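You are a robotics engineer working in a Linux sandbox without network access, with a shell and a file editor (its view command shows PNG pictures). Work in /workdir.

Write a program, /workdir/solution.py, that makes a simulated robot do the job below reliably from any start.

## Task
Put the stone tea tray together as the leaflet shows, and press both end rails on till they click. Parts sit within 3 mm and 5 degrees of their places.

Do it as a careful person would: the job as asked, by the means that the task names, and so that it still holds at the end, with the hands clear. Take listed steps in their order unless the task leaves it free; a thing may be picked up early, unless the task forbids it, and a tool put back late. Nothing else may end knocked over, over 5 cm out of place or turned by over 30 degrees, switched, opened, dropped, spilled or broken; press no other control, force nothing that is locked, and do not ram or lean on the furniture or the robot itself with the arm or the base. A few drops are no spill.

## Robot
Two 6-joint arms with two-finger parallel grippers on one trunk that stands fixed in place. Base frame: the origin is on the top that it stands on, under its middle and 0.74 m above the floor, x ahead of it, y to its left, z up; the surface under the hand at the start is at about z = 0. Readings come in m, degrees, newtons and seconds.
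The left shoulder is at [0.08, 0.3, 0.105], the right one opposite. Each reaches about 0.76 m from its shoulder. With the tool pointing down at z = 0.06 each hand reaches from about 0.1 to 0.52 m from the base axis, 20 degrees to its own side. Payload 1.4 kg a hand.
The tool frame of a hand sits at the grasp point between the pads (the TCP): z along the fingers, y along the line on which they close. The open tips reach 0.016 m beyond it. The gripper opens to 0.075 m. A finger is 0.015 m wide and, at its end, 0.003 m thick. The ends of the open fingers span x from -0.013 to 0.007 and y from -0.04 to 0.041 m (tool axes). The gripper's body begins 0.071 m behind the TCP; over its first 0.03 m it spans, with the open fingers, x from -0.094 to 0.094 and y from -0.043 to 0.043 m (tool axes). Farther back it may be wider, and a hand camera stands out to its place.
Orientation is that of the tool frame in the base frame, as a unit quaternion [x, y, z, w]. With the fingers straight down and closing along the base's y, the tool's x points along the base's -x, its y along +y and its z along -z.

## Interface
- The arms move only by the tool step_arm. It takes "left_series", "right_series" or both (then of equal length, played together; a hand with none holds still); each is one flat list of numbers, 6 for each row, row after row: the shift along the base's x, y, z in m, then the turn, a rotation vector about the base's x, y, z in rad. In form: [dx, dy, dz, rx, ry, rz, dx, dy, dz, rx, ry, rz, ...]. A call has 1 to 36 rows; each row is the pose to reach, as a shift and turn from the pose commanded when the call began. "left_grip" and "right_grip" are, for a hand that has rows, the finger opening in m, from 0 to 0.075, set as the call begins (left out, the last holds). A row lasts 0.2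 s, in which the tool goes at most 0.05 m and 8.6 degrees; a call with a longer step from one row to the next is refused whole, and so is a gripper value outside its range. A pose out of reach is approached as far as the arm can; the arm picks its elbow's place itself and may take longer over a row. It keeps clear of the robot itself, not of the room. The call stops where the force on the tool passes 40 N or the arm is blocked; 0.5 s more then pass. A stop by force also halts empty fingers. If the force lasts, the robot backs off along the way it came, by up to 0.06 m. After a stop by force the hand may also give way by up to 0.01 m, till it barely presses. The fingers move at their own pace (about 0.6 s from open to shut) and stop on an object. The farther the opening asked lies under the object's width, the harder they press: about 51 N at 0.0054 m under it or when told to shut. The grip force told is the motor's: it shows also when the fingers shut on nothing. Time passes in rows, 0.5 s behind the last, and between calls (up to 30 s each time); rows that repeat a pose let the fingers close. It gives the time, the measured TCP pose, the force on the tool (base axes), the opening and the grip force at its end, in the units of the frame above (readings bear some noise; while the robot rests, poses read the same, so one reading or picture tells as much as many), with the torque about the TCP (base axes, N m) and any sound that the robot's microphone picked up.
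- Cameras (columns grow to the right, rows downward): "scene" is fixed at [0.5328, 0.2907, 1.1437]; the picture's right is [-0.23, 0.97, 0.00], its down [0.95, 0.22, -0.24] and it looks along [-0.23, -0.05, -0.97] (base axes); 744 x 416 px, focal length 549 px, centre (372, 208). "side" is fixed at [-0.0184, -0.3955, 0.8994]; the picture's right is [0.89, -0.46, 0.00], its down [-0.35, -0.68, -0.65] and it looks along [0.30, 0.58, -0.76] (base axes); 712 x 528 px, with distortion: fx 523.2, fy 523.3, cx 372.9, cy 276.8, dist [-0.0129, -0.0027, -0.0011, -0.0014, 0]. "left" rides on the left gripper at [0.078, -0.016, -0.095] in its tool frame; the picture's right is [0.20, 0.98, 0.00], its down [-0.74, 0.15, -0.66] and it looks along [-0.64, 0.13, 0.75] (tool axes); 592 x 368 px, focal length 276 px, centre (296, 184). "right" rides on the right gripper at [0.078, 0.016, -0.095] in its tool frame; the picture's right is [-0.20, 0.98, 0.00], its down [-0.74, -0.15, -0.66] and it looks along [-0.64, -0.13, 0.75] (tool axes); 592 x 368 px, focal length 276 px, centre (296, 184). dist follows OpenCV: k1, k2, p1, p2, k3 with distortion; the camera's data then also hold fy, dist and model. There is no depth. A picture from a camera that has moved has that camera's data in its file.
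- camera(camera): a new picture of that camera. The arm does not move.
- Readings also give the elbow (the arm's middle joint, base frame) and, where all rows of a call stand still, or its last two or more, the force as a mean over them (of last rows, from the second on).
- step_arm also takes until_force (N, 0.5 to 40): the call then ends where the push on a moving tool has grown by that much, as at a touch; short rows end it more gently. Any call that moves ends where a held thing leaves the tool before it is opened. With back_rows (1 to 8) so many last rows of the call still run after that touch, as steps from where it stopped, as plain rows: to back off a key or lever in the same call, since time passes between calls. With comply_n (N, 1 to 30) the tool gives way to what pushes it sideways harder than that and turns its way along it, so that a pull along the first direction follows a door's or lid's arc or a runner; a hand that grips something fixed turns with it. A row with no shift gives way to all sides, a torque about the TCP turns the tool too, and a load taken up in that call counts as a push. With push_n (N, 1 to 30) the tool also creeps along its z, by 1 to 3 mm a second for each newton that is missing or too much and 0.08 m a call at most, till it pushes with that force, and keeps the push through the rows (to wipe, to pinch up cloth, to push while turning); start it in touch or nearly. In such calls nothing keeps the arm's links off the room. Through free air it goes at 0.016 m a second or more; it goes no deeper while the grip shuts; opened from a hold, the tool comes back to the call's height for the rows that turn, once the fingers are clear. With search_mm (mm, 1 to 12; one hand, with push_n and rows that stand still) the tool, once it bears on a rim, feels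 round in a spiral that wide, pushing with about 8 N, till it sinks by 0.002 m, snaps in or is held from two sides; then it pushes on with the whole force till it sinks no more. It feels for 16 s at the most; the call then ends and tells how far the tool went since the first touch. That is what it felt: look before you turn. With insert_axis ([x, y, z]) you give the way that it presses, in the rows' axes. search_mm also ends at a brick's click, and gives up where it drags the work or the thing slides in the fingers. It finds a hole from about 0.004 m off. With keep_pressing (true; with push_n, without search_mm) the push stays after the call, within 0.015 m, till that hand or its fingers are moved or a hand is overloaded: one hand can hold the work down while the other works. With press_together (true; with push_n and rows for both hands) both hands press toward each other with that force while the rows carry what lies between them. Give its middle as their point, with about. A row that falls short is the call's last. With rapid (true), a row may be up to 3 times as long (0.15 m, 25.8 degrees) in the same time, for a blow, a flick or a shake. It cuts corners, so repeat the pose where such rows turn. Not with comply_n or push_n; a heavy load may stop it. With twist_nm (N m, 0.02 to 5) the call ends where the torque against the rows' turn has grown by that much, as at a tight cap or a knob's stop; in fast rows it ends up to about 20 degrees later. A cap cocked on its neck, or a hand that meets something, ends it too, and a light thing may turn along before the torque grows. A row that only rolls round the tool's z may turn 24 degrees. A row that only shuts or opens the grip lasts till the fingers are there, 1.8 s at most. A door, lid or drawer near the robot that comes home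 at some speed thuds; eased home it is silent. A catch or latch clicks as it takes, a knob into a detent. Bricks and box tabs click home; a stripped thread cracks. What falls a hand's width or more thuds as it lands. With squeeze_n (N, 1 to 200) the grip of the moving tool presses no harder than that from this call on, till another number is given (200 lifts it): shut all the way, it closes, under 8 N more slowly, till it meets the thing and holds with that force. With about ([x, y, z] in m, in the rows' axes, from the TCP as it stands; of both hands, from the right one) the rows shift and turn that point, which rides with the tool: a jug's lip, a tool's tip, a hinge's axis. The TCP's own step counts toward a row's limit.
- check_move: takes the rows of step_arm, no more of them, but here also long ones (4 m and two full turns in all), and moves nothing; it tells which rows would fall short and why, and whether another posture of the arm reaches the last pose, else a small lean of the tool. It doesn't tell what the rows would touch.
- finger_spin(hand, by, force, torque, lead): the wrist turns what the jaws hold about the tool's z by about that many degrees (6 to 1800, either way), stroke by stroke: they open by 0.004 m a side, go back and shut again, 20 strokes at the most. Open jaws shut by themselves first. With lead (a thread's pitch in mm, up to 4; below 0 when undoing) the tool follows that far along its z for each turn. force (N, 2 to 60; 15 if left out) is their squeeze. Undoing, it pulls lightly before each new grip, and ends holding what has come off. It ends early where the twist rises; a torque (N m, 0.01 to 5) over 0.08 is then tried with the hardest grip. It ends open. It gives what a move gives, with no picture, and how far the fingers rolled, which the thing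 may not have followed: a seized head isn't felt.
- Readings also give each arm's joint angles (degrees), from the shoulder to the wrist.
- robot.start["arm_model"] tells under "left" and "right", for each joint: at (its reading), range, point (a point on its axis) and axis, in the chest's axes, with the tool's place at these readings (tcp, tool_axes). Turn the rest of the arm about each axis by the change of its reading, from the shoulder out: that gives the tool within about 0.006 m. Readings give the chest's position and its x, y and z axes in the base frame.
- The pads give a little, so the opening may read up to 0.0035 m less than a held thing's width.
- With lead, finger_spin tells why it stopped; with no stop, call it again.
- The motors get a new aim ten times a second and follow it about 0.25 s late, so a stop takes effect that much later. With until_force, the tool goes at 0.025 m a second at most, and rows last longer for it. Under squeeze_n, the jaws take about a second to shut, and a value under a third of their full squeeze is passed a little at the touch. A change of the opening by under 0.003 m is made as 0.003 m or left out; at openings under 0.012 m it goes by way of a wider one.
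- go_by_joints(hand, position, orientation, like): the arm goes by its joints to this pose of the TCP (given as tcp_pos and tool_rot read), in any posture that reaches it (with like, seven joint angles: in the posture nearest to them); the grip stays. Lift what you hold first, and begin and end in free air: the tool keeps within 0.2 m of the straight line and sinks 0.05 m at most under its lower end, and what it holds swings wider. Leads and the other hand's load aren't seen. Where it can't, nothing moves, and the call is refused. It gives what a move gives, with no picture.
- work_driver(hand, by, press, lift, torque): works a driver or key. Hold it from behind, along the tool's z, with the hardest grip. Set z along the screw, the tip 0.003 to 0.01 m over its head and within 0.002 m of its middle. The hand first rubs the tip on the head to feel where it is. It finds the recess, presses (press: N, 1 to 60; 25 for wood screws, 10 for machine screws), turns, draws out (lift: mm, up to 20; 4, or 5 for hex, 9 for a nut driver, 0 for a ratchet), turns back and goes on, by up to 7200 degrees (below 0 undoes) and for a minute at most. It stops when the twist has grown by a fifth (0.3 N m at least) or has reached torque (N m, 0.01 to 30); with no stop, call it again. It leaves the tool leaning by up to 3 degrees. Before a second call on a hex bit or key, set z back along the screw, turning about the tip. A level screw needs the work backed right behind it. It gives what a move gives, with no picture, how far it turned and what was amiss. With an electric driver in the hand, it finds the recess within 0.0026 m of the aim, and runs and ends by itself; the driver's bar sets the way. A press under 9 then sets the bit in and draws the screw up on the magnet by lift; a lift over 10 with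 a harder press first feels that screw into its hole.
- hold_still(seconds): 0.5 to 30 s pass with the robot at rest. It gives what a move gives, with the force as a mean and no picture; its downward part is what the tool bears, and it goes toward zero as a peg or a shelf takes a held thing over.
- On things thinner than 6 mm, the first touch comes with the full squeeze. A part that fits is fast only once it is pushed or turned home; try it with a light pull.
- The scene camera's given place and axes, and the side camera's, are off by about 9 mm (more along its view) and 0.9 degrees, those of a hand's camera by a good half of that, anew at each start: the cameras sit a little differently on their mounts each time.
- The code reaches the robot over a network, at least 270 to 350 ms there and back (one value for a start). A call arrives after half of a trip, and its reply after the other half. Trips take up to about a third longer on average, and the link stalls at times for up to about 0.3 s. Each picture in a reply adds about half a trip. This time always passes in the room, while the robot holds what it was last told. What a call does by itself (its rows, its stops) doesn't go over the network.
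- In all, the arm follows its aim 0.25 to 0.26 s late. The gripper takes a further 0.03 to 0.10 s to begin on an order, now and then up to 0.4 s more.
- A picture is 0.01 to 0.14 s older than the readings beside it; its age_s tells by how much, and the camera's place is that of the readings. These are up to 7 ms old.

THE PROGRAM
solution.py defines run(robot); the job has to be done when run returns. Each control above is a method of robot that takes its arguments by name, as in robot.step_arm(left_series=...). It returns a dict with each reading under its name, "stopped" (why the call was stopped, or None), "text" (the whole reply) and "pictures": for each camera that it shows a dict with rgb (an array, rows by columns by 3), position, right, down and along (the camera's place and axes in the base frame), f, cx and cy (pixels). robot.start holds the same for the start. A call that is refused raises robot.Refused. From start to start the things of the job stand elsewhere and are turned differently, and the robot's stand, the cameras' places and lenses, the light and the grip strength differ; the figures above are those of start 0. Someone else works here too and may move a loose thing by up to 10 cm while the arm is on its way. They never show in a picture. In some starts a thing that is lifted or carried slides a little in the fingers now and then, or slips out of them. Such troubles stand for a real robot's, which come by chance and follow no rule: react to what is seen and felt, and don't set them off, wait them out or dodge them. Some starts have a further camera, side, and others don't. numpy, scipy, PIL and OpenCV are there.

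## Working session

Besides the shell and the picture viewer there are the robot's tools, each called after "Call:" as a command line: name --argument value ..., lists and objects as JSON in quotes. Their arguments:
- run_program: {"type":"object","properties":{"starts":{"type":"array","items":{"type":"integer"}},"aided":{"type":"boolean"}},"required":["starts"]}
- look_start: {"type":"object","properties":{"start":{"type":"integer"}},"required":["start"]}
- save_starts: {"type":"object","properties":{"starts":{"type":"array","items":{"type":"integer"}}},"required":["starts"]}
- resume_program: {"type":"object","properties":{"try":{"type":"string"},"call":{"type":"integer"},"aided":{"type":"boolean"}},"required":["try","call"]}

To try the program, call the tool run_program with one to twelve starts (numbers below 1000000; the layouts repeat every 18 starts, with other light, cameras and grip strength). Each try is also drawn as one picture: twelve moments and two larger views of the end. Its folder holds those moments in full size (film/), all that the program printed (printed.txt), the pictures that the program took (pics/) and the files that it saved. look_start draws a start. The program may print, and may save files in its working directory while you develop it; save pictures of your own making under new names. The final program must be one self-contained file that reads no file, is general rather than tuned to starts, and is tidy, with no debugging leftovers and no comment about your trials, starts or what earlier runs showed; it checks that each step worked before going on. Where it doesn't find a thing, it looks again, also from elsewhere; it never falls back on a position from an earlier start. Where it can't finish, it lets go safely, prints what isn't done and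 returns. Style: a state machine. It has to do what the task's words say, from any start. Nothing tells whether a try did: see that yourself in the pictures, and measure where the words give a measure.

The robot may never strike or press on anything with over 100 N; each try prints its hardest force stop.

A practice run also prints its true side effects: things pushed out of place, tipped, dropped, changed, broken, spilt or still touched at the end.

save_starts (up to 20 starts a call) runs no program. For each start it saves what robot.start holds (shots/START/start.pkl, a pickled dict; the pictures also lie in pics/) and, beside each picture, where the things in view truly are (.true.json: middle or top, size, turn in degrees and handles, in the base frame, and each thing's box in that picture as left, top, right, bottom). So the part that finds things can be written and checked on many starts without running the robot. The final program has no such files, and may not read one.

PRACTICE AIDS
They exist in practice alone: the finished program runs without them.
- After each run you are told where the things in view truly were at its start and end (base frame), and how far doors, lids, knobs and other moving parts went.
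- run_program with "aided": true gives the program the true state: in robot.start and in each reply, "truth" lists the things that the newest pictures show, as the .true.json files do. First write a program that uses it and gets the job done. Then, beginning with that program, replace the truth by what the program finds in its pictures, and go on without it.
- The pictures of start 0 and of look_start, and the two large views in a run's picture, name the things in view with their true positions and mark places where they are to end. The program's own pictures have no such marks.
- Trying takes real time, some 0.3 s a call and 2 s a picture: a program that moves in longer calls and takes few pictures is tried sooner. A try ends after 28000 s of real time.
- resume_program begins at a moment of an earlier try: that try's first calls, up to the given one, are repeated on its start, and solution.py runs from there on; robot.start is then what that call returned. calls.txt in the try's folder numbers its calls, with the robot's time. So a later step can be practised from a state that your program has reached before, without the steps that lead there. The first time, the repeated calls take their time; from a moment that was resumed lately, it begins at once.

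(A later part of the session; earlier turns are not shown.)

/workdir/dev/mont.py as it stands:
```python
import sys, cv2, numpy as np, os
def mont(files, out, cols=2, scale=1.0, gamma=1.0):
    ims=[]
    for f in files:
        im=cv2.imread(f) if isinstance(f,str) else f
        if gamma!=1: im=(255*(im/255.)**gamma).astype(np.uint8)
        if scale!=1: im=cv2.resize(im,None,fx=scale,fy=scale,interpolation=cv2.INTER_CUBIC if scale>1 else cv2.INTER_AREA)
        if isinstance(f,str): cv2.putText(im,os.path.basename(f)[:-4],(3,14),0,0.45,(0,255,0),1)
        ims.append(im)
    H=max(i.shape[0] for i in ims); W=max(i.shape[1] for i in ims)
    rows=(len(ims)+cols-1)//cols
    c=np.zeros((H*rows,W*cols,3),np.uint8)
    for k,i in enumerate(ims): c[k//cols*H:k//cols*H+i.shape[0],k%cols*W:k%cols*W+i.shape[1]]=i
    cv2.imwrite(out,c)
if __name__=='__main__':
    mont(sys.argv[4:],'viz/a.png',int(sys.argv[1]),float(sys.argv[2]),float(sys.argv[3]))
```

```bash
cd /workdir && cat src/g_a_study.py; cat /tmp/along.py; cat /tmp/ed.py
```

```text
# ---------------------------------------------------------------- finding a stray part

def slope(stations, ground):
    """The slopes of a beam that is laid on each of some profiles, with its middle at station zero."""
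    half = len(stations) // 2
    near, far = stations[:half, None], stations[half:]
    slopes = (ground[:, None, half:] - ground[:, :half, None]) / (far - near)
    middles = (ground[:, :half, None] - slopes * near).reshape(len(ground), -1)
    return slopes.reshape(len(ground), -1)[np.arange(len(ground)), middles.argmax(1)]


def body(shape):
    """Points inside a shape, at half its height."""
    return np.array(list(itertools.product(np.linspace(-0.97, 0.97, 14), (-0.5, 0, 0.5), [0.5]))) * shape.high


def pegs_shown(view, T, shape):
    """How many pegs of a shape stand out as pale spots, less half the number of those that should but don't."""
    T, count = inverse(view.camera.world) @ T, 0.0
    for peg in shape.pegs[~blocked(inverse(T)[:3, 3], shape.pegs, shape.boxes, 0)]:
        pixels = view.project(apply(T, peg + np.arange(-12, 13, 2)[:, None] * (MM, 0, 0)))
        if view.shows(pixels).all():
            red, green, blue = np.log(view.sample(pixels[None])[0] + 3).T
            pale = 2 * green - red - blue
            count += 1 if pale[4:9].max() > max(pale[:3].mean(), pale[-3:].mean()) + 0.1 else -0.5
    return count


class Study:
    """Finds a part that may lie in any posture, on the table or on other things, in a few views:
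    by its colour first and then by its edges. What the known things explain doesn't count."""

    def __init__(self, views, kind, known):
        self.views, self.kind, self.known = views, kind, known
        self.ground, self.colours = np.zeros(PLATE_SIZE, np.float32), []
        tops = [apply(T, list(itertools.product(*box.T[:2], box[1:, 2])))
                for T, thing in known for box in thing.shape.boxes]
        for top in sorted(tops, key=lambda top: top[:, 2].mean()):
            paint_plate(self.ground, top, top[:, 2].mean())
        for view in views:
            most = np.ones(view.hidden.shape, np.float32)
            for T, thing in known:
                view.explain(T, thing.shape, [other for other in known if other[0] is not T])
                if thing.wood == kind.wood:
                    view.paint(most, apply(inverse(view.camera.world) @ T, skin(thing.shape)), 2, 0)
            if kind.wood:
                self.colours.append(np.minimum(view.likeness(kind.wood), most) * (view.hidden == 0))

    def resting(self, places, shape):
        """The poses in which a shape comes to rest if it falls straight down, for rows of x, y and heading."""
        xs, ys = (np.linspace(-half, half, 2 * int(half / 0.012) + 2) for half in shape.high[:2])
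        ground = read_plate(self.ground, places, np.array(list(itertools.product(xs, ys))))
        ground = np.nan_to_num(ground).reshape(len(places), len(xs), len(ys))
        along = slope(xs, ground.max(2)).clip(-0.5, 0.5)
        ground = ground - along[:, None, None] * xs[:, None]
        across = slope(ys, ground.max(1)).clip(6 * ys[0], 6 * ys[-1])
        angles = np.column_stack([places[:, 2] * DEG, -np.arctan(along), np.arctan(across)])
        poses = np.tile(np.eye(4), (len(places), 1, 1))
        poses[:, :3, :3], poses[:, :2, 3] = Rotation.from_euler("ZYX", angles).as_matrix(), places[:, :2]
        poses[:, 2, 3] = (ground - across[:, None, None] * ys).max((1, 2))
        return poses

    def colour_score(self, poses, shape):
        """How much of the part's colour the views show at each of some poses, from -1 to 1."""
        total, points = np.zeros(len(poses)), body(shape)
        for view, colour in zip(self.views, self.colours):
            seen = inverse(view.camera.world) @ poses
            pixels = view.project(points @ seen[:, :3, :3].transpose(0, 2, 1) + seen[:, None, :3, 3])
            total += cv2.remap(colour, pixels.astype(np.float32), None, cv2.INTER_LINEAR).mean(1)
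        return total / len(self.views)

    def edge_score(self, views, shape, T):
        """Matches a shape in one view after another, each narrowing the doubt for the next; gives
        how strongly they speak for it or against it, and its pose."""
        cov = covariance(spread(9, 7, 6, 6, 3, 3) if len(POSTURES[self.kind]) > 1 else spread(16, 12, 6, 10, 5, 6))
        worth = {}
        for view in [*views, views[0]][:2 * len(views) - 1]:
            match = Matcher(view, shape, inverse(view.camera.world) @ T, cov, self.known, False).run()
            if merit(match) > 0.4:
                T = view.camera.world @ match.pose
                cov = np.linalg.inv(np.linalg.inv(cov) + match.rows.T @ match.rows)
                cov += covariance(spread(1, 1, 1, 1, 0.3, 0.3))
            worth[view] = (merit(match) - 0.5) * match.count ** 0.5 if match else 0
        return np.mean(list(worth.values())), T

    def likely_places(self, T, radius):
        """Rows of x, y and heading round a pose: those with the most of the part's colour, if it has any."""
        def score(places):
            far = np.linalg.norm(places[:, :2] - T[:2, 3], axis=1) / radius
            poses = self.resting(places, self.kind.shape) @ POSTURES[self.kind][0][1]
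            return 1 + self.colour_score(poses, self.kind.shape) - 0.1 * far

        if self.kind.wood:
            seeds = np.linalg.norm(plate_points() - T[:2, 3], axis=-1) < radius
            return [place for _, place in best_places(score, seeds, 3, np.arange(0, 180, 4.0), 5)]
        scatter = np.random.default_rng(0).normal(size=(24, 3)) * np.linspace(0, 1, 24)[:, None]
        return (*T[:2, 3], heading(T)) + scatter * (0.05, 0.05, 20)

    def recognise(self, T, radius):
        """The best find within a radius of a pose: its worth, the kind that it is as it lies, and its pose."""
        kind, planner, trials, views = self.kind, Planner(self.known), [(0, None, None)], self.views
        places = self.likely_places(T, radius)
        for place, (posture, rest), slide in itertools.product(places, POSTURES[kind], (0, 25, -25)):
            shape, views = posture.shape, views[1:] + views[:1]
            worth, found = self.edge_score(views, shape, self.resting(place[None], shape)[0] @ shift(slide * MM) @ rest)
            worth += 0.6 * np.mean([pegs_shown(view, found, shape) for view in views])
            worth += 4 * self.colour_score(found[None], shape)[0] + 0.2 * (posture is kind)
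            core = body(shape) * (1, (2 - 0.012 / shape.high[1]).clip(0), 1)
            if (planner.distance(apply(found, core)) > 0).mean() > 0.85:
                trials.append((worth, posture, found))
        return max(trials, key=lambda trial: trial[0])
class Nud(Logged):
    did = set(); blind = False
    def approach(s):
        n = len(s.todo); mode = s.robot.start['left_tcp_pos'][0] * 1e4 % 2 < 1
        s.blind = False
        if 'slat' in s.kind.name and n not in s.did and not s.relayed:
            s.did.add(n); d = [40, -15, 74, -40, 15, -74, 28, -28][n % 8] * MM
            s.blind = BLIND; s.robot.say('FAKE shift', d, 'blind', s.blind); s.part.move(shift(d))
        return super().approach()
    def straddle(s, arm, kind, frame, pick, see, wider=0):
        if s.blind:
            def see(view):
                m, _ = s.match(view, s.part, s.kind.shape, [spread(0, 2, yaw=1)], s.tray_things(), True, 0.8)
                if m: s.part.loosen(spread(0, 2, yaw=1)); s.filter.update(m.rows @ s.part.against(view.camera), m.residual)
                return True
            wider = 0
        return super().straddle(arm, kind, frame, pick, see, wider)
def run(robot):
    global BLIND
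    tape = Tape(robot); t = [t for t in robot.start['truth'] if t['name'] == 'stone tea tray'][0]; BLIND = t['centre'][1] > 0.2
    try: Nud(tape).run()
    except Exception: tape.say(traceback.format_exc()); raise
Logged.STOP = staticmethod(lambda s, name: len(s.todo) <= 2)
def _p(f): return '/workdir/src/'+(f if f.endswith('.py') else f+'.py')
def sub(f,a,b,c=1):
    s=open(_p(f)).read(); assert a in s,(f,a); open(_p(f),'w').write(s.replace(a,b,c))
def between(f,a,b,new):
    s=open(_p(f)).read(); i=s.index(a); j=s.index(b,i) if b else len(s); open(_p(f),'w').write(s[:i]+new+s[j:])
```

```bash
cd /workdir && sed -n 320,358p src/h_job.py; cat src/c_vision.py
```

```text
    def examine(self):
        """Looks at the part from close by: where exactly it lies, and on which side."""
        kind, seen_at = self.kind, self.part.world
        view = self.view_of(kind.shape, seen_at)
        if view and not self.over_tray(seen_at):
            if self.see_part(view, (STILL, NUDGED), enough=0.85 if len(POSTURES[kind]) > 1 else 0.78, good=0.85):
                self.see_neighbours(view, self.part.world, 0.06)
                return self.plan_move
        if self.study(kind, kind.shape, seen_at, 0.12, view):
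            return self.take_up
        self.refuted.append(seen_at)
        raise Setback(f"no {kind.name} is found where one was seen")

    def take_up(self):
        """Goes on with a stray part, which may have fallen right into its seat."""
        end = 180 * (self.seat[:3, 0] @ self.part.world[:3, 0] < 0)
        self.set_plan(Plan(0, self.fitter, None, None, self.seat @ turn("z", end)), False)
        return self.inspect if self.kind.upright is None and self.near_seat(4 * MM, 4 * MM) else self.plan_move

    # ---- getting hold of a part

    def plan_move(self):
        """Chooses the arm and the grasp, and a spot on the way if the part has to change hands."""
        kind, fitter, planner, source = self.kind, self.fitter, self.planner(), self.part.world
        pull = self.plan_pull()
        if pull and pull.cost < np.inf:
            self.plan = pull
            return self.draw_tray
        if kind.upright is not None:
            return self.plan_righting
        offers = {arm: planner.picks(arm, kind, source) for arm in self.arms}
        plans = [planner.transfer(arm, kind, offers[arm], self.seat, self.headroom, 1) for arm in self.arms]
        plans = [plan._replace(cost=plan.cost + 8 * (plan.arm is not fitter)) for plan in plans]
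        plan, relayed = min(plans, key=lambda plan: plan.cost), False
        if plan.cost > (1e3 if kind is RAIL or self.over_tray(source) else 6):
            if not any(offers.values()) and kind.grip.spare:
                offers = {arm: planner.picks(arm, kind, source, kind.grip.spare) for arm in self.arms}
            relay = planner.relay(offers, kind, fitter, self.seat, self.headroom)


# ---------------------------------------------------------------- matching edges in a picture

Match = namedtuple("Match", "rows residual quality ends count pose")
EDGE_LEVEL = 8.0


def merit(match):
    if match is None:
        return 0.0
    return match.quality if match.ends is None else 0.75 * match.quality + 0.25 * match.ends


def picture_pose(picture):
    axes = np.column_stack([picture[name] for name in ("right", "down", "along")])
    return pose(picture["position"], Rotation.from_matrix(axes).as_matrix())


class View:
    """One picture, the frame of the camera that took it, and masks of what the robot hides in it
    and of the edges that are already explained; `grey` is the colour that the camera gives stone."""

    def __init__(self, picture, camera):
        self.camera, self.focal, self.grey = camera, picture["f"], np.array([65, 60, 51])
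        self.centre = np.array([picture["cx"], picture["cy"]]) - 0.5
        self.image = cv2.GaussianBlur(picture["rgb"].astype(np.float32), (0, 0), 0.6)
        self.hidden, self.explained = np.zeros((2, *self.image.shape[:2]), np.uint8)

    def project(self, points):
        return self.focal * points[..., :2] / np.maximum(points[..., 2:], 1e-3) + self.centre

    @staticmethod
    def unmarked(mask, pixels):
        index = np.clip(pixels, 0, np.array(mask.shape[::-1]) - 1).round().astype(int)
        return mask[index[..., 1], index[..., 0]] == 0

    def shows(self, pixels, border=3):
        inside = ((pixels > border) & (pixels < np.array(self.hidden.shape[::-1]) - 1 - border)).all(-1)
        return inside & self.unmarked(self.hidden, pixels)

    def paint(self, mask, points, margin, value=1):
        """Fills the convex outline of points that are given in the camera's frame."""
        points = points[points[:, 2] > 0.01]
        if len(points):
            hull = cv2.convexHull(self.project(points).clip(-5000, 5000).round().astype(np.int32))
            cv2.fillConvexPoly(mask, hull, value)
            cv2.polylines(mask, [hull], True, value, 2 * margin + 1)

    def hide(self, points, margin):
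        self.paint(self.hidden, points, margin)

    def explain(self, T, shape, blockers):
        """Marks the edges of a known thing, so that they aren't taken for those of another."""
        T = inverse(self.camera.world) @ T
        chosen = Matcher(self, shape, T, 0, blockers).visible(T)
        ends = [self.project(apply(T, shape.points + s * 4.5 * MM * shape.directions)[chosen]) for s in SIGNS]
        cv2.polylines(self.explained, list(np.stack(ends, 1).round().astype(np.int32)), False, 1, 2)

    def sample(self, pixels):
        return cv2.remap(self.image, pixels.astype(np.float32), None, cv2.INTER_LINEAR,
                         borderMode=cv2.BORDER_REPLICATE)

    def colours_at(self, points):
        """The colours at those points of the base frame that are in sight."""
        pixels = self.project(apply(inverse(self.camera.world), points))
        return self.sample(pixels[None])[0][self.shows(pixels)]

    def likeness(self, wood):
        """How much each pixel looks like pale or dark wood, from -1 to 1; the table is redder than both."""
        red, green, blue = (cv2.GaussianBlur(self.image, (0, 0), 1) * self.grey[1] / self.grey).transpose(2, 0, 1)
        tint, hue = (red - blue) / (red + blue + 6), (green - blue) / np.maximum(red - blue, 1)
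        low, high = {"dark": (0.26, 0.48), "pale": (0.5, 0.85)}[wood]
        likeness = (np.min([tint - 0.13, hue - low, high - hue], axis=0) / 0.05).clip(-1, 1)
        return cv2.morphologyEx(likeness.astype(np.float32), cv2.MORPH_OPEN, np.ones((3, 3)))


def blocked(eye, points, boxes, grow):
    """Which lines of sight from the eye to the points pass through one of the boxes."""
    rays = (points - eye)[:, None]
    rays = np.where(np.abs(rays) < 1e-9, 1e-9, rays)
    a, b = (boxes[:, 0] - grow - eye) / rays, (boxes[:, 1] + grow - eye) / rays
    enter, leave = np.minimum(a, b).max(-1), np.maximum(a, b).min(-1)
    return ((enter < leave) & (enter < 1) & (leave > 0)).any(1)


class Matcher:
    """Finds the pose of a shape in the camera's frame, near a predicted pose of known covariance.
    The blockers are things that may hide it, each as its pose in the base frame and its kind."""

    def __init__(self, view, shape, predicted, cov, blockers=(), on_table=True):
        self.view, self.shape, self.predicted, self.on_table = view, shape, predicted, on_table
        self.cov = cov + np.diag(spread(0.05, 0.05, 0.05, 0.01, 0.01, 0.01) ** 2)
        self.stiffness = np.linalg.inv(self.cov)
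        self.clear = np.ones(len(shape.points), bool)
        for T, kind in blockers:
            camera = inverse(T) @ view.camera.world
            self.clear &= ~blocked(camera[:3, 3], apply(camera @ predicted, shape.points), kind.shape.boxes, 0.8 * MM)

    def visible(self, T):
        points = apply(T, self.shape.points)
        shown = self.clear & (points[:, 2] > 0.03) & self.view.shows(self.view.project(points))
        shown[shown] = ~blocked(inverse(T)[:3, 3], self.shape.points[shown], self.shape.boxes, -0.15 * MM)
        return np.flatnonzero(shown)

    def geometry(self, T, chosen):
        """Pixels of the samples, their edges' normals, and how a change of pose moves them across."""
        own = self.shape.points[chosen]
        points = apply(T, own)
        pixels = self.view.project(points)
        tangents = self.view.project(apply(T, own + 1e-4 * self.shape.directions[chosen])) - pixels
        normals = tangents[:, ::-1] * (-1, 1) / (np.linalg.norm(tangents, axis=1, keepdims=True) + 1e-12)
        depth = points[:, 2:]
        pull = np.hstack([normals, -(normals * points[:, :2]).sum(1, keepdims=True) / depth])
        pull = self.view.focal / depth * pull @ T[:3, :3]
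        return pixels, normals, np.hstack([pull, np.cross(own, pull)])

    def strengths(self, T, chosen, pixels, normals, J, reach):
        """Edge strength across each sample, in steps of half a pixel."""
        shape = self.shape
        offsets = np.arange(-reach - 1, reach + 1.01, 0.5)
        grid = pixels[:, None] + offsets[:, None] * normals[:, None]
        tangents = (normals[:, ::-1] * (1, -1))[:, None]
        colours = sum(self.view.sample(grid + k * tangents) for k in (-1.5, 0, 1.5)) / 3
        change = colours[:, 3:-1] - colours[:, 1:-3]
        strength = np.linalg.norm(change, axis=-1) / (colours[:, 2:-2].mean(-1) / 150 + 0.04) ** 0.6
        inward, contrast = shape.inward[chosen], shape.contrast[chosen]
        crease = shape.on_top[chosen] & (((inverse(T)[:3, 3] - shape.points[chosen]) * inward).sum(1) < 0)
        expected = np.where(crease, 1, contrast if self.on_table else np.maximum(contrast, 0))
        expected = expected * np.sign((J[:, :3] * inward).sum(1))
        signed = np.where(crease[:, None], change.sum(-1), change @ shape.colour) * expected[:, None]
        strength *= np.where(signed < 0, 0.15, 1) * self.view.unmarked(self.view.explained, grid[:, 2:-2])
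        return offsets[2:-2], strength, self.view.shows(grid[:, 2:-2], 1)

    def search(self, T, scale, random):
        """Coarse-to-fine random search among the poses that the covariance allows."""
        chosen = self.visible(T)
        if len(chosen) < 8:
            return T
        chosen = chosen[::1 + len(chosen) // 250]
        pixels, normals, J = self.geometry(T, chosen)
        root = np.linalg.cholesky(self.cov) * scale
        reach = int(np.clip(3 * np.percentile(np.linalg.norm(J @ root, axis=1), 95), 4, 60))
        offsets, strength, shown = self.strengths(T, chosen, pixels, normals, J, reach)
        score = shown * strength ** 2 / (strength ** 2 + 4 * EDGE_LEVEL ** 2)
        score = np.pad(score - 0.7 * gaussian_filter1d(score, 16, axis=1), ((0, 0), (1, 1)))
        score *= (6 / np.bincount(self.shape.edge[chosen])[self.shape.edge[chosen]].clip(3, 20))[:, None] ** 0.5
        so_far = log(inverse(self.predicted) @ T)
        steps = np.vstack([np.zeros(6), random.normal(size=(2500, 6)) @ root.T * 1.2])
        blur = reach / 10
        for _ in range(6):
            blurred = gaussian_filter1d(score, max(1, 2 * blur), axis=1) * max(1, blur) ** 0.7
            index = ((steps @ J.T + reach) * 2 + 1.5).astype(int).clip(0, len(offsets) + 1)
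            total = blurred[np.arange(len(J)), index].sum(1)
            total -= 0.4 * (((steps + so_far) @ self.stiffness) * (steps + so_far)).sum(1)
            best = steps[np.argsort(-total)[:25]]
            near = np.linalg.cholesky(np.linalg.inv(2 * self.stiffness + 5 * J.T @ J / len(J) / max(blur, 0.5) ** 2))
            steps = np.vstack([best, np.repeat(best, 32, 0) + random.normal(size=(800, 6)) @ near.T])
            blur *= 0.6
        return T @ exp(best[0])

    def refine(self, T):
        """Pulls each sample to its nearest edge; gives what the picture alone says of the pose."""
        for tolerance in (2.5, 1.7, 1.2, 1.0, 0.8):
            chosen = self.visible(T)
            if len(chosen) < 8:
                return None
            pixels, normals, J = self.geometry(T, chosen)
            offsets, strength, shown = self.strengths(T, chosen, pixels, normals, J, 6)
            before, middle, after = strength[:, :-2], strength[:, 1:-1], strength[:, 2:]
            sure = (middle > before) & (middle >= after) & shown[:, :-2] & shown[:, 2:]
            sure = sure * middle ** 2 / (middle ** 2 + EDGE_LEVEL ** 2)
            peak = np.arange(len(J)), (sure / (1 + (offsets[1:-1] / tolerance / 1.5) ** 2)).argmax(1)
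            bulge = np.minimum((before - 2 * middle + after)[peak], -1e-6)
            found = offsets[1:-1][peak[1]] + 0.25 * np.clip((before - after)[peak] / bulge, -1, 1)
            edge = self.shape.edge[chosen]
            vague = self.shape.vague * self.view.focal / apply(T, self.shape.points[chosen])[:, 2]
            so_far, step = log(inverse(self.predicted) @ T), np.zeros(6)
            for _ in range(3):
                miss = found - J @ step
                support = sure[peak] / (1 + miss ** 2 / (tolerance ** 2 + 2 * vague ** 2)) ** 2
                weight = support / (0.3 + (0.035 + vague ** 2) * np.bincount(edge, support)[edge])
                information, pull = (J.T * weight) @ J, (J.T * weight) @ found
                step = np.linalg.solve(information + self.stiffness, pull - self.stiffness @ so_far)
            T = T @ exp(step)
        values, vectors = np.linalg.eigh(information)
        values = np.sqrt(values.clip(1e-3))
        rows = values[:, None] * vectors.T
        agrees = sure[peak] * (np.abs(miss) < np.hypot(1.25, 2 * vague))
        across = np.abs(self.shape.directions[chosen, 1]) > 0.9
        ends = agrees[across].mean() if across.sum() > 2 else None
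        return Match(rows, vectors.T @ pull / values + rows @ so_far, agrees.mean(), ends, len(chosen), T)

    def run(self):
        T, random = self.predicted, np.random.default_rng(0)
        chosen = self.visible(T)
        if len(chosen) < 8:
            return None
        J = self.geometry(T, chosen)[2]
        doubt = np.sqrt(((J @ self.cov) * J).sum(1).max())
        for scale in (1, 0.6, 0.3)[:np.searchsorted((1.2, 3, 10), doubt)]:
            T = self.search(T, scale, random)
        return self.refine(T)
```

```bash
cd /workdir && cat dev/replay.py; cat dev/dbg.py; ls runs | tail -8
```

```text
"""replay.py RUN [first last]: replays a tape through the present code; draws the matches of calls first..last"""
import sys,os; sys.path.insert(0,'/workdir/dev')
src=open(f'/workdir/runs/{sys.argv[1]}/solution.py').read()
if os.environ.get('NEW'): src=open('/workdir/dev/core.py').read()+src[src.index('# ======== development'):]
exec(compile(src,'core','exec'))
from mont import mont
def tape(run):
    f=open(f'/workdir/runs/{run}/tape.pkl','rb')
    while True:
        try: o=pickle.load(f)
        except EOFError: return
        for p in o.get('pictures',{}).values(): p['rgb']=cv2.imdecode(p['rgb'],1)
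        yield o
class End(Exception): pass
class Player:
    class Refused(Exception): pass
    def __init__(s,run,last): s.g=tape(run); s.start=next(s.g); s.n=0; s.last=last
    def __getattr__(s,name):
        def call(**k):
            o=next(s.g,None); s.n+=1
            if o is None or s.n>s.last: raise End()
            if o['call'][0]!=name or o['call'][1].get('camera')!=k.get('camera'): print('DIVERGED',s.n,name,o['call'][0]); raise End()
            if 'refused' in o: raise s.Refused(o['refused'])
            return o
        return call
def draw(view,ms,scale=1,gamma=.65):
    im=(255*(view.image[...,::-1].clip(0,255)/255.)**gamma).astype('u1'); im[view.hidden>0,0]=110
    im=cv2.resize(im,None,fx=scale,fy=scale,interpolation=cv2.INTER_CUBIC)
    for m in ms:
        if not hasattr(m,'detail'): continue
        ch,px,n,found,miss,ag,J=m.detail
        for p,a in zip(px+n*(found-miss)[:,None],ag): cv2.circle(im,tuple(((p+.5)*scale-.5).round().astype(int).tolist()),1,(0,255,0) if a>.3 else (0,0,255),-1)
    return im
def replay(run,first=0,last=10**6,quiet=False,want=None):
    shots={}
    class Shown(globals().get('Dropping',globals().get('Nud',Logged))):
        def shown(s,view,ms):
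            if s.robot.n>=first and (want is None or s.robot.n in want): shots.setdefault(s.robot.n,[view,[]])[1].append(max(ms,key=lambda e:merit(e[1]))[0])
    t=Tape(Player(run,last),False); say=t.say; t.say=lambda *a: (t.n>=first and not quiet) and say(*a); A=Shown(t)
    try: A.run()
    except End: pass
    return A,shots
if __name__=='__main__':
    want=[int(x) for x in sys.argv[2].split(',')] if ',' in sys.argv[2] else None
    a,b=(min(want),max(want)) if want else map(int,sys.argv[2:4])
    A,shots=replay(sys.argv[1],a,b,bool(want),want); ims=[]
    for n,(v,ms) in list(shots.items())[:9]:
        im=draw(v,ms,1 if len(shots)>2 else 1.5); cv2.putText(im,str(n),(3,14),0,.5,(0,255,255),1); ims.append(im)
    if ims: mont(ims,'/workdir/viz/a.png',3 if len(ims)>4 else 2)


# ======== development logging
import pickle, time, os, traceback
np.set_printoptions(precision=2, suppress=True, linewidth=220)
class Tape:
    def __init__(s, robot, save=True):
        s.r, s.start, s.Refused, s.n, s.t, s.truth = robot, robot.start, robot.Refused, 0, 0, None
        s.f = open('tape.pkl', 'wb') if save else None; s.put(robot.start); s.out = open('log.txt', 'w') if save else sys.stdout
    def put(s, o):
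        if s.f:
            o = dict(o)
            if 'pictures' in o: o['pictures'] = {c: dict(p, rgb=cv2.imencode('.png', p['rgb'])[1]) for c, p in o['pictures'].items()}
            pickle.dump(o, s.f); s.f.flush()
    def say(s, *a): s.out.write('%d %.0f ' % (s.n, s.t) + ' '.join(str(x) for x in a) + '\n'); s.out.flush()
    def __getattr__(s, name):
        def call(**k):
            try: o = getattr(s.r, name)(**k)
            except s.Refused as e:
                s.put({'refused': str(e), 'call': (name, k)}); s.say('REFUSED', name, str(e)[:300]); raise
            s.n += 1; s.t = o.get('time', s.t); s.put(dict(o, call=(name, k))); s.truth = o.get('truth') or s.truth
            odd = [l for l in o['text'].split('\n') if l and not any(l.startswith(p) for p in ('time', 'left_', 'right_', 'chest', 'left joints', 'right joints', 'truth'))]
            if name not in ("camera", "check_move") and (odd or o['stopped']): s.say('   !', name, o['stopped'], ' | '.join(odd)[:400])
            return o
        return call
import sys
U6 = np.array([1e3] * 3 + [1 / DEG] * 3)
def true_pose(t):
    return shift(t['centre'][0], t['centre'][1], t['foot_top_z'][1]) @ turn('z', t['yaw'] + (90 if t['name'] in ('notched bearer', 'end rail') else 0))
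class Logged(Assembly):
    STOP = None
    def vs_truth(s, frame, kind):
        ts = [t for t in s.robot.truth or [] if t['name'].split()[-1] == kind.name.split()[-1] and 'leaf' not in t['name'] and kind.name[:4] in t['name']]
        c = [true_pose(t) @ shift(z=-kind.shape.high[2]) for t in ts]
        if not c: return ''
        T = min(c, key=lambda T: np.linalg.norm(T[:3, 3] - frame.world[:3, 3])); e = log(inverse(frame.world) @ T @ (turn('z', 180) if T[:3, 0] @ frame.world[:3, 0] < 0 else np.eye(4)))
        t = min(ts, key=lambda t: np.linalg.norm(t['centre'] - frame.world[:3, 3]))
        return 'true-est %s' % (e * U6)[[0, 1, 2, 5]].round(1) + (' TILT %d' % t['tilt'] if t['tilt'] else '')
    def measure(s, view, frame, shape, doubts, *a, **k):
        before = inverse(view.camera.world) @ frame.world; global LAST; LAST = []
        m = super().measure(view, frame, shape, doubts, *a, **k); kind = TRAY if frame is s.tray else s.kind
        d = log(inverse(before) @ inverse(view.camera.world) @ frame.world) * U6
        s.robot.say('   ', kind.name, 'OK' if m else 'FAIL', ' '.join('q%.2f/%s/%d' % (r.quality, '-' if r.ends is None else '%.1f' % r.ends, r.count) if r else 'none' for _, r in LAST), d.round(1), s.vs_truth(frame, kind))
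        s.shown(view, LAST); return m
    def shown(s, view, ms): pass
    def survey(s):
        try: super().survey()
        finally: s.robot.say('   survey', 'leaflet' if s.leaflet else 'NO LEAFLET', *['%s(%d,%d,%d|%d)' % (t.kind.name[:4], *(t.pose[:2, 3] * 1e3), heading(t.pose), t.score * 100) for t in s.loose])
    def say_plan(s):
        p = s.plan
        s.robot.say('   plan', s.kind.name, p.arm.hand, 'cost %.1f' % p.cost, 'relay' * s.relayed, 'lean %.0f' % (np.arccos(min(1, -p.hold[2, 2])) / DEG), 'off %.0f' % abs(p.hold[0, 3] * 1e3), 'roll %.0f' % (np.linalg.norm(log(inverse(p.hold) @ p.pick)[3:]) / DEG), 'at', (s.part.world[:3, 3] * 1e3).round())
    def study(s, *a, **k):
        Study.owner = s; return super().study(*a, **k)
    def off_target(s, h):
        m = super().off_target(h)
        if sys._getframe(1).f_code.co_name in ('centre', 'inspect'): s.robot.say('   off', (m.mean(0) * 1e3).round(1), 'ends z', (m[:, 2] * 1e3).round(1))
        return m
    def retry(s, state, reason):
        s.robot.say('SETBACK', reason); return super().retry(state, reason)
    def feel_in(s, a, b, c):
        r = super().feel_in(a, b, c); s.robot.say('      stroke', b.goal, 'h %.1f' % (Assembly.height_left(s) * 1e3), '' if r else 'STUCK'); return r
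    def height_left(s):
        h = super().height_left(); a = s.plan.arm; s.robot.say('   height %.1f' % (h * 1e3), 'force', a.reply[a.hand + '_force']); return h
def _state(name):
    def f(s):
        s.robot.say(name.upper())
        if name == 'approach': s.say_plan()
        if s.STOP and s.STOP(s, name): return None
        return getattr(Assembly, name)(s)
    f.__name__ = name; return f
for _n in 'take_stock calibrate choose search trace_lost examine plan_move put_off plan_righting carry draw_tray nudge approach grasp hand_over put_down set_aside align insert centre press inspect recover finish give_up'.split():
    if hasattr(Assembly, _n): setattr(Logged, _n, _state(_n))
_rec = Study.recognise
def _recognise(S, T, radius):
    s, kind = Study.owner, S.kind; t0 = time.process_time(); r = _rec(S, T, radius)
    s.robot.say('   recognise', *(('none', 0) if r[1] is None else ([k for k, _ in POSTURES[kind]].index(r[1]), '%.2f' % r[0], (log(r[2]) * U6).round(), '%.0fs' % (time.process_time() - t0), s.vs_truth(Fixed(r[2]), r[1]))))
    if s.robot.f:
        ts = [t for t in s.robot.truth or [] if t['name'].split()[-1] == kind.name.split()[-1] and kind.name[:4] in t['name']]
        vs = [dict(img=v.rgb, hidden=np.packbits(v.hidden), explained=np.packbits(v.explained), f=v.focal, c=v.centre, cam=v.camera.world, grey=v.grey) for v in S.views]
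        pickle.dump(dict(views=vs, kind=kind.name, T=T, width=radius, truth=ts, tray=s.tray.world, true_tray=[t for t in s.robot.truth or [] if t['name'] == 'stone tea tray'], seated=[(p.kind.name, p.seat) for p in s.seated], loose=[(t.kind.name, t.pose) for t in s.loose if t.camera is None], leaflet=s.leaflet and s.leaflet.pose), open('study_%d.pkl' % s.robot.n, 'wb'))
    return r
Study.recognise = _recognise
_vi = View.__init__
def _view(v, p, c): _vi(v, p, c); v.rgb = cv2.imencode('.png', p['rgb'])[1]
View.__init__ = _view
LAST = []
_run = Matcher.run
def _logged_run(m): r = _run(m); LAST.append((m, r)); del LAST[:-20]; return r
Matcher.run = _logged_run
_glide = Arm.glide
def _logged_glide(a, goal, *x, **k):
    q0, T = a.tool.q, a.tool.at(goal); T0 = a.tool.world
    try: _glide(a, goal, *x, **k)
    finally: a.robot.say('      glide', ((T[:3, 3] - T0[:3, 3]) * 1e3).round(1), 'miss', ((a.tool.world[:3, 3] - T[:3, 3]) * 1e3).round(1), 'dq', (goal - q0).round(1), 'err', a.tool.q - goal)
Arm.glide = _logged_glide
_insist = Arm.insist
def _logged_insist(a, goal):
    follow = a.follow
    def f(path, **k):
        follow(path, **k); a.robot.say('      insist left', ((a.tool.at(goal) - a.tool.world)[:3, 3] * 1e3).round(1), 'lead', (a.aim - a.tool.q).round(1), 'q', a.tool.q.round(), a.reply[a.hand + '_force'], a.gap)
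    a.follow = f
    try: _insist(a, goal)
    finally: del a.follow
Arm.insist = _logged_insist
_press = Arm.press
def _logged_press(a, forces):
    play, T = a.play, a.tool.world
    def f(path, **k):
        r = play(path, **k); a.robot.say('      press moved', ((a.tool.world - T)[:3, 3] * 1e3).round(1), 'lead', (a.aim - a.tool.q).round(1), 'q', a.tool.q.round(), a.reply[a.hand + '_force'], 'lean %.0f' % (np.arccos(min(1, -T[2, 2])) / DEG)); return r
    a.play = f
    try: _press(a, forces)
    finally: del a.play
Arm.press = _logged_press
def run(robot):
    tape = Tape(robot)
    try: Logged(tape).run()
    except Exception: tape.say(traceback.format_exc()); raise
042_start112
042_start128
042_start130
042_start148
043_start10
043_start18
043_start5
043_start7
```

```bash
cd /workdir && for r in 043_start18 043_start7; do echo == $r; grep -n "FAKE\|INSPECT\|SETBACK\|slat OK\|slat FAIL\|  off \|height" runs/$r/log.txt | awk '/FAKE/{p=1} p' | grep -A4 -B1 "INSPECT\|FAKE" | grep -v "^--" | cut -c1-190 | head -75; done
```

```text
== 043_start18
142:132 364 FAKE shift -0.015 blind True
147:137 374 SETBACK the fingers read 0 mm, so they don't hold the pale slat
161:152 422     pale slat OK q0.88/1.0/98 [ 1.7  0.8 -0.5 -0.   0.  -0. ] true-est [-4.5 -2.2  0.   0.1]
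165:154 430     pale slat OK q0.83/0.9/77 [-0.1 -0.1  0.1 -0.  -0.  -0. ] true-est [-4.4 -2.2  0.   0.1]
167:157 434     pale slat OK q0.76/-/52 q0.72/-/51 [-0.1  0.8 -0.  -0.   0.1 -0.1] true-est [-4.4 -2.5  0.   0.2]
182:168 462    height -0.2 force [0.8, 0.6, 2.9]
184:171 467 INSPECT
186:173 471     pale slat OK q0.85/1.0/95 [ 0.2  0.8  0.2 -0.1  0.  -0.2] true-est [ 1.9 -4.1  0.  -0.1]
187:173 471    off [-0.8  0.1  0.2] ends z [0.2 0.1]
193:179 498     pale slat OK q0.84/0.9/105 [ 0.8 -2.   0.3  0.   0.   0.2] true-est [-3.6 -1.4 -0.1 -0.4]
195:179 498 FAKE shift 0.04 blind True
202:187 516     pale slat OK q0.92/-/27 [ 0.  -0.2  0.2  0.1  0.   0. ] true-est [-38.8  -3.7   0.6  -0.6] TILT 1
205:189 519     pale slat OK q0.93/-/27 [ 0.  0. -0.  0.  0.  0.] true-est [-38.6  -3.8   1.3  -0.5]
213:194 533    height 4.9 force [0.0, 0.9, 4.5]
215:197 538 INSPECT
217:199 542     pale slat OK q0.70/0.4/95 q0.70/0.5/95 q0.71/0.5/95 [ 0.8  0.7  0.   0.   0.  -0.4] true-est [-38.6  -4.7  16.1   0. ] TILT 4
218:199 542    off [-0.8  0.7  0. ] ends z [ 0.1 -0. ]
221:204 566     pale slat OK q0.90/0.9/105 [-0.3  0.8  0.1  0.  -0.   0.4] true-est [ 3.4  4.4 -0.   0.3]
223:204 566 FAKE shift -0.028 blind True
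231:217 608     pale slat OK q0.93/-/27 [-0.1  0.2  0.5 -0.2  0.  -0.1] true-est [25.2  3.   1.  -0.3] TILT 1
234:219 611     pale slat OK q0.96/-/27 [ 0.  0. -0. -0.  0.  0.] true-est [26.1  3.7  1.5 -0.3] TILT 1
242:224 625    height 4.2 force [0.5, -1.5, 5.5]
244:227 630 INSPECT
246:229 634     pale slat OK q0.72/0.4/95 q0.78/0.8/91 q0.75/0.6/94 [-0.8 -0.1  0.  -0.  -0.  -0.5] true-est [30.5  4.7 16.2  0.2] TILT 4
247:229 634    off [-0.1  0.8  0. ] ends z [-0.   0.1]
250:234 658     pale slat OK q0.89/0.7/97 q0.89/0.7/97 [-2.6  2.9 -0.5  0.   0.1  0.4] true-est [ 5.   2.8  0.1 -0.1]
252:234 658 FAKE shift 0.028 blind True
262:252 710     pale slat OK q0.70/-/28 q0.73/-/28 q0.75/-/26 q0.74/-/25 [ 0.   0.1  1.3  0.1 -0.   0. ] true-est [-26.3  -4.    0.5   0. ] TILT 1
265:254 713     pale slat OK q0.82/-/28 [ 0.  0.  0. -0.  0.  0.] true-est [-25.5  -4.   -0.2  -0.2] TILT 1
272:258 725    height 6.0 force [-0.1, -0.3, 3.2]
274:260 728 SETBACK the pale slat stays 6 mm above its seat
287:269 747    height 4.6 force [-0.2, -0.9, 3.9]
289:272 753 INSPECT
291:274 756     pale slat OK q0.75/0.4/95 q0.76/0.5/95 q0.79/0.7/92 [ 0.8  0.  -0.   0.   0.  -0.4] true-est [-27.   -4.1  15.2   0.2] TILT 4
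292:274 756    off [-0.1  0.8 -0. ] ends z [ 0. -0.]
298:280 781     pale slat OK q0.97/0.9/105 [ 0.   1.3  1.1 -0.1 -0.2  0.3] true-est [ 5.   2.7 -0.2 -0.5]
302:282 786     pale slat OK q0.96/0.7/72 [ 0.1  0.9  0.  -0.1 -0.   0.2] true-est [ 5.   2.2 -0.2 -0.6]
313:298 835     pale slat OK q0.94/1.0/97 [-0.7  0.6  0.5 -0.   0.1  0.1] true-est [ 2.9 -5.2 -0.2  0.2]
315:298 835 FAKE shift -0.074 blind True
322:306 854     pale slat OK q0.88/-/26 [-0.  -0.2  0.1  0.1 -0.  -0.1] true-est [-24.8  43.1 -17.   -0.1] TILT 4
325:308 856     pale slat OK q0.85/-/26 [-0.  0. -0. -0.  0. -0.] true-est [-26.4  44.7  -4.1  -0.3] TILT 4
332:312 868    height 5.5 force [1.5, -1.4, 2.2]
334:314 872 SETBACK the pale slat stays 6 mm above its seat
347:323 891    height 0.7 force [1.0, -0.5, 1.9]
349:326 896 INSPECT
351:328 900     pale slat OK q0.58/0.4/95 q0.69/0.4/95 q0.80/0.5/95 [  4.9   1.9 -12.9   4.8  -5.2   0.2] true-est [-28.5  46.4  27.2  -0.4] TILT 4
352:328 900    off [ -2.3   4.7 -12.9] ends z [-23.8  -2.1]
353:328 900 SETBACK the pale slat lies 24 mm off its seat
359:331 913     pale slat OK q0.77/-/11 q0.77/-/11 [-0.1 -0.4  3.9  0.7 -2.1 -0.2] true-est [-27.7  46.8  23.7  -0.2] TILT 4
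392:361 1002    height 0.6 force [-0.6, -0.2, 1.5]
394:364 1008 INSPECT
396:366 1012     pale slat OK q0.79/1.0/95 [ 0.7 -0.1  0.2  0.2  0.  -0.2] true-est [ 1.3 -3.9  0.3 -0.1]
397:366 1012    off [0.1 0.7 0.1] ends z [0.2 0.1]
403:372 1039     dark slat OK q0.96/1.0/100 [-0.5 -2.3  1.  -0.1 -0.  -0.1] true-est [ 5.2  3.7 -0.3 -0.5]
405:372 1039 FAKE shift 0.015 blind True
413:385 1082     dark slat OK q0.89/-/27 [-0.1  0.2  0.2 -0.1 -0.   0. ] true-est [-15.5   3.4   0.1  -0.1]
416:387 1085     dark slat OK q0.89/-/28 [ 0.  0. -0.  0. -0.  0.] true-est [-15.9   3.5   0.6  -0.4]
424:392 1098    height 4.5 force [-0.4, -0.6, 5.0]
426:395 1104 INSPECT
428:397 1108     dark slat OK q0.85/0.5/95 [ 0.7 -0.7  0.1  0.  -0.   0.5] true-est [-18.5   4.6  15.3  -0.7] TILT 4
429:397 1108    off [-0.7 -0.7  0.1] ends z [0.1 0.1]
432:402 1132     dark slat OK q0.94/1.0/105 [ 0.4  0.  -0.5 -0.   0.1  0.3] true-est [ 4.   1.9  0.1 -0.2]
434:402 1132 FAKE shift -0.04 blind True
441:413 1172     dark slat OK q0.91/-/28 [ 0.  -0.2 -0.1  0.  -0.  -0.1] true-est [39.4 -4.2  0.5 -0.7]
444:415 1175     dark slat OK q0.89/-/28 [-0.  0.  0. -0.  0.  0.] true-est [39.5 -3.7  1.6 -0.3]
451:419 1186    height 5.5 force [1.1, -0.4, 2.6]
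453:421 1190 SETBACK the dark slat stays 6 mm above its seat
516:469 1298    height -1.4 force [0.8, -0.7, 1.0]
518:472 1303 INSPECT
520:474 1307     dark slat OK q0.87/1.0/95 [-0.  -0.3 -0.2 -0.1  0.   0.1] true-est [-1.4  4.5  0.5 -0.3]
521:474 1307    off [-0.3 -0.  -0.1] ends z [-0.1 -0.2]
== 043_start7
156:138 374 FAKE shift -0.015 blind True
163:146 395     pale slat OK q0.93/-/22 [ 0.   0.2  0.1  0.   0.  -0.1] true-est [14.9  2.   1.7 -0.2]
166:148 398     pale slat OK q0.91/-/22 [0. 0. 0. 0. 0. 0.] true-est [14.2  2.4  1.1 -0.2]
169:150 400     pale slat OK q0.97/-/22 [-0.  0.  0.  0.  0. -0.] true-est [14.2  2.3  1.3  0. ]
176:154 411    height 7.3 force [-0.5, 0.8, 1.0]
237:200 507    height -0.9 force [0.4, -1.3, 3.2]
239:203 512 INSPECT
241:205 516     pale slat OK q0.99/1.0/90 [ 0.4  0.6 -0.1 -0.2 -0.   0.3] true-est [ 2.1  9.5  0.1 -0.7]
242:205 516    off [ 0.5 -0.5 -0. ] ends z [-0.1 -0. ]
248:211 543     pale slat OK q0.88/0.9/105 [-1.4  1.1 -0.1  0.   0.   0.5] true-est [ 8.4 -2.1  0.  -0.7]
250:211 543 FAKE shift 0.04 blind True
258:221 564     pale slat OK q0.96/-/22 [ 0.   0.1 -0.2  0.1 -0.  -0. ] true-est [-39.1   9.3   1.1  -0.6] TILT 1
261:223 566     pale slat OK q0.93/-/22 [ 0.  0.  0. -0. -0.  0.] true-est [-39.7   9.4   1.9  -0.4]
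268:227 577    height 5.6 force [-1.1, -1.0, 1.2]
270:229 581 SETBACK the pale slat stays 6 mm above its seat
283:238 599    height 3.6 force [-0.6, -0.4, 3.4]
285:241 604 INSPECT
287:243 607     pale slat OK q0.75/0.4/95 q0.78/0.4/95 q0.85/0.5/95 [ 0.3  1.1  0.1 -0.1 -0.  -0.3] true-est [-40.4   8.3  15.9  -0. ] TILT 4
288:243 607    off [ 1.1 -0.4  0.1] ends z [0.1 0.1]
294:249 634     pale slat OK q0.88/0.9/105 [-0.6 -1.6 -0.   0.  -0.   0.5] true-est [-8.8  0.9  0.  -0.6]
296:249 634 FAKE shift -0.028 blind True
305:261 657     pale slat OK q0.94/-/23 [-0.  -0.1 -0.1  0.   0.1  0. ] true-est [26.7 -9.2  1.1 -0.5] TILT 1
308:263 660     pale slat OK q0.94/-/23 [0. 0. 0. 0. 0. 0.] true-est [26.7 -9.2  0.9 -0.5]
316:268 673    height 4.2 force [-0.2, 0.8, 4.9]
318:271 678 INSPECT
320:273 681     pale slat OK q0.79/0.4/95 q0.82/0.4/95 q0.85/0.5/95 [-0.2 -0.8  0.1  0.1  0.  -0.2] true-est [32.4 -8.4 15.8 -0.1] TILT 4
321:273 681    off [ 0.8 -0.3  0.1] ends z [0.1 0.1]
324:278 704     pale slat OK q0.92/1.0/105 [-3.7  1.8  0.4  0.  -0.1  0.6] true-est [ 9.1 -0.3 -0.1 -0.8]
326:278 704 FAKE shift 0.028 blind True
329:280 715 SETBACK the left arm can't reach there
336:284 726     pale slat OK q0.99/1.0/100 [-5.7  2.   0.8  0.3  0.1  0.6] true-est [10.2 -0.2 -0.1 -0.7]
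340:289 754     pale slat OK q0.78/0.6/74 q0.79/0.6/74 [ 0.5  1.4 -0.4  0.1  0.   0.1] true-est [10.  -0.9 -0.1 -0.8]
342:292 758     pale slat OK q0.79/-/50 q0.80/-/49 [-0.1  0.3 -0.2  0.   0.   0. ] true-est [10.1 -1.  -0.1 -0.8]
357:303 784    height -1.2 force [-1.3, -1.4, 0.8]
359:306 789 INSPECT
361:308 792     pale slat OK q0.97/1.0/87 [ 0.4  0.4 -0.1  0.  -0.   0.2] true-est [-0.7 -9.4  0.  -0.5]
362:308 792    off [-0.4  0.5 -0.1] ends z [-0.1 -0.1]
368:314 816     pale slat OK q0.98/0.9/105 [-0.7 -0.3  0.3 -0.1 -0.1  0.4] true-est [ 7.9 -1.1 -0.1 -0.2]
372:316 820     pale slat OK q0.95/0.9/77 [ 0.1  0.1 -0.  -0.1 -0.   0. ] true-est [ 7.8 -1.2 -0.1 -0.2]
383:332 868     pale slat OK q0.95/1.0/100 [-0.1 -1.5  0.4 -0.   0.   0.2] true-est [ 5.9 -6.5 -0.2 -1. ]
385:332 868 FAKE shift -0.074 blind True
388:332 868 SETBACK the left arm has no clear way
396:340 898     pale slat OK q0.94/0.9/104 [-1.   0.2  0.8 -0.1  0.2 -0.1] true-est [ 5.1 -7.1 -0.2 -0.9]
400:342 902     pale slat OK q0.89/1.0/74 [-0.6  0.4  0.3 -0.1  0.1 -0.2] true-est [ 5.4 -7.5 -0.3 -0.7]
402:345 907     pale slat OK q0.83/-/49 [-0.1 -0.5  0.2 -0.   0.   0. ] true-est [ 5.4 -7.3 -0.3 -0.7]
417:356 932    height -0.9 force [-0.5, -1.4, 1.8]
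419:359 937 INSPECT
421:361 940     pale slat OK q0.95/1.0/95 [ 0.8  0.5 -0.1 -0.2  0.   0. ] true-est [ -1.2 -10.3  -0.1  -0.3]
422:361 940    off [-0.4  0.9 -0. ] ends z [-0.  -0.1]
428:367 965     dark slat OK q0.97/1.0/105 [-0.4 -0.3 -0.1  0.   0.  -0.1] true-est [ 8.3 -3.   0.  -0.5]
432:369 970     dark slat OK q0.82/1.0/77 [-0.1 -0.9 -0.2  0.   0.1 -0.1] true-est [ 8.2 -2.5  0.  -0.5]
447:389 1022     dark slat OK q0.94/1.0/100 [ 0.  -0.3 -0.1 -0.   0.   0.1] true-est [ 7.  -7.3  0.  -0.2]
449:389 1022 FAKE shift 0.015 blind True
456:397 1042     dark slat OK q0.89/-/23 [ 0.  -0.1 -0.   0.   0.  -0. ] true-est [-14.8 -10.1   1.6  -0.2]
459:399 1045     dark slat OK q0.98/-/23 [-0.  0.  0.  0.  0. -0.] true-est [-15.3 -10.    1.5  -0.1]
466:403 1056    height 6.3 force [-1.0, 0.2, 1.8]
468:405 1060 SETBACK the dark slat stays 6 mm above its seat
495:424 1098    height 3.8 force [-0.9, 0.4, 3.1]
497:427 1103 INSPECT
499:429 1107     dark slat OK q0.93/1.0/90 [ 0.7  0.3  0.  -0.  -0.   0. ] true-est [-15.7 -10.   13.9  -0.3] TILT 4
500:429 1107    off [-0.3  0.7  0. ] ends z [0. 0.]
506:434 1131     dark slat OK q0.84/1.0/105 [-1.5  2.2  0.3  0.   0.1  0.5] true-est [-8.2  0.4 -0.1 -0.6]
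510:436 1134     dark slat OK q0.85/1.0/77 [ 0.1  0.1 -0.1 -0.  -0.   0. ] true-est [-8.3  0.3 -0.  -0.6]
521:452 1182     dark slat OK q0.91/0.9/96 [-0.6  0.8  0.3  0.1 -0.   0.1] true-est [-5.7  7.4 -0.1 -0. ]
523:452 1182 FAKE shift -0.04 blind True
530:460 1200     dark slat OK q0.97/-/22 [-0.   0.2 -0.1 -0.1 -0.  -0.1] true-est [40.5 10.   0.7 -0.1]
533:462 1203     dark slat OK q0.96/-/22 [ 0. -0.  0.  0. -0. -0.] true-est [40.3  9.7  0.9 -0.4]
541:467 1216    height 4.6 force [0.4, -1.2, 6.5]
543:470 1221 INSPECT
545:472 1224     dark slat OK q0.74/0.5/95 q0.76/0.6/95 q0.91/0.9/70 [  2.9 -11.9  -6.6   0.3  -2.7   0.1] true-est [40.8 22.5 20.4 -0.4] TILT 4
546:472 1224    off [-12.2  -1.5  -6.6] ends z [-12.1  -1. ]
547:472 1224 SETBACK the dark slat lies 18 mm off its seat
553:472 1224 SETBACK neither hand has room to take the dark slat
558:475 1238 INSPECT
560:478 1248     dark slat OK q0.40/0.7/96 q0.79/0.5/96 [-1.2  0.7  4.4  0.4 -2.5  0.7] true-est [44.4  9.5  9.4 -0.9] TILT 4
```

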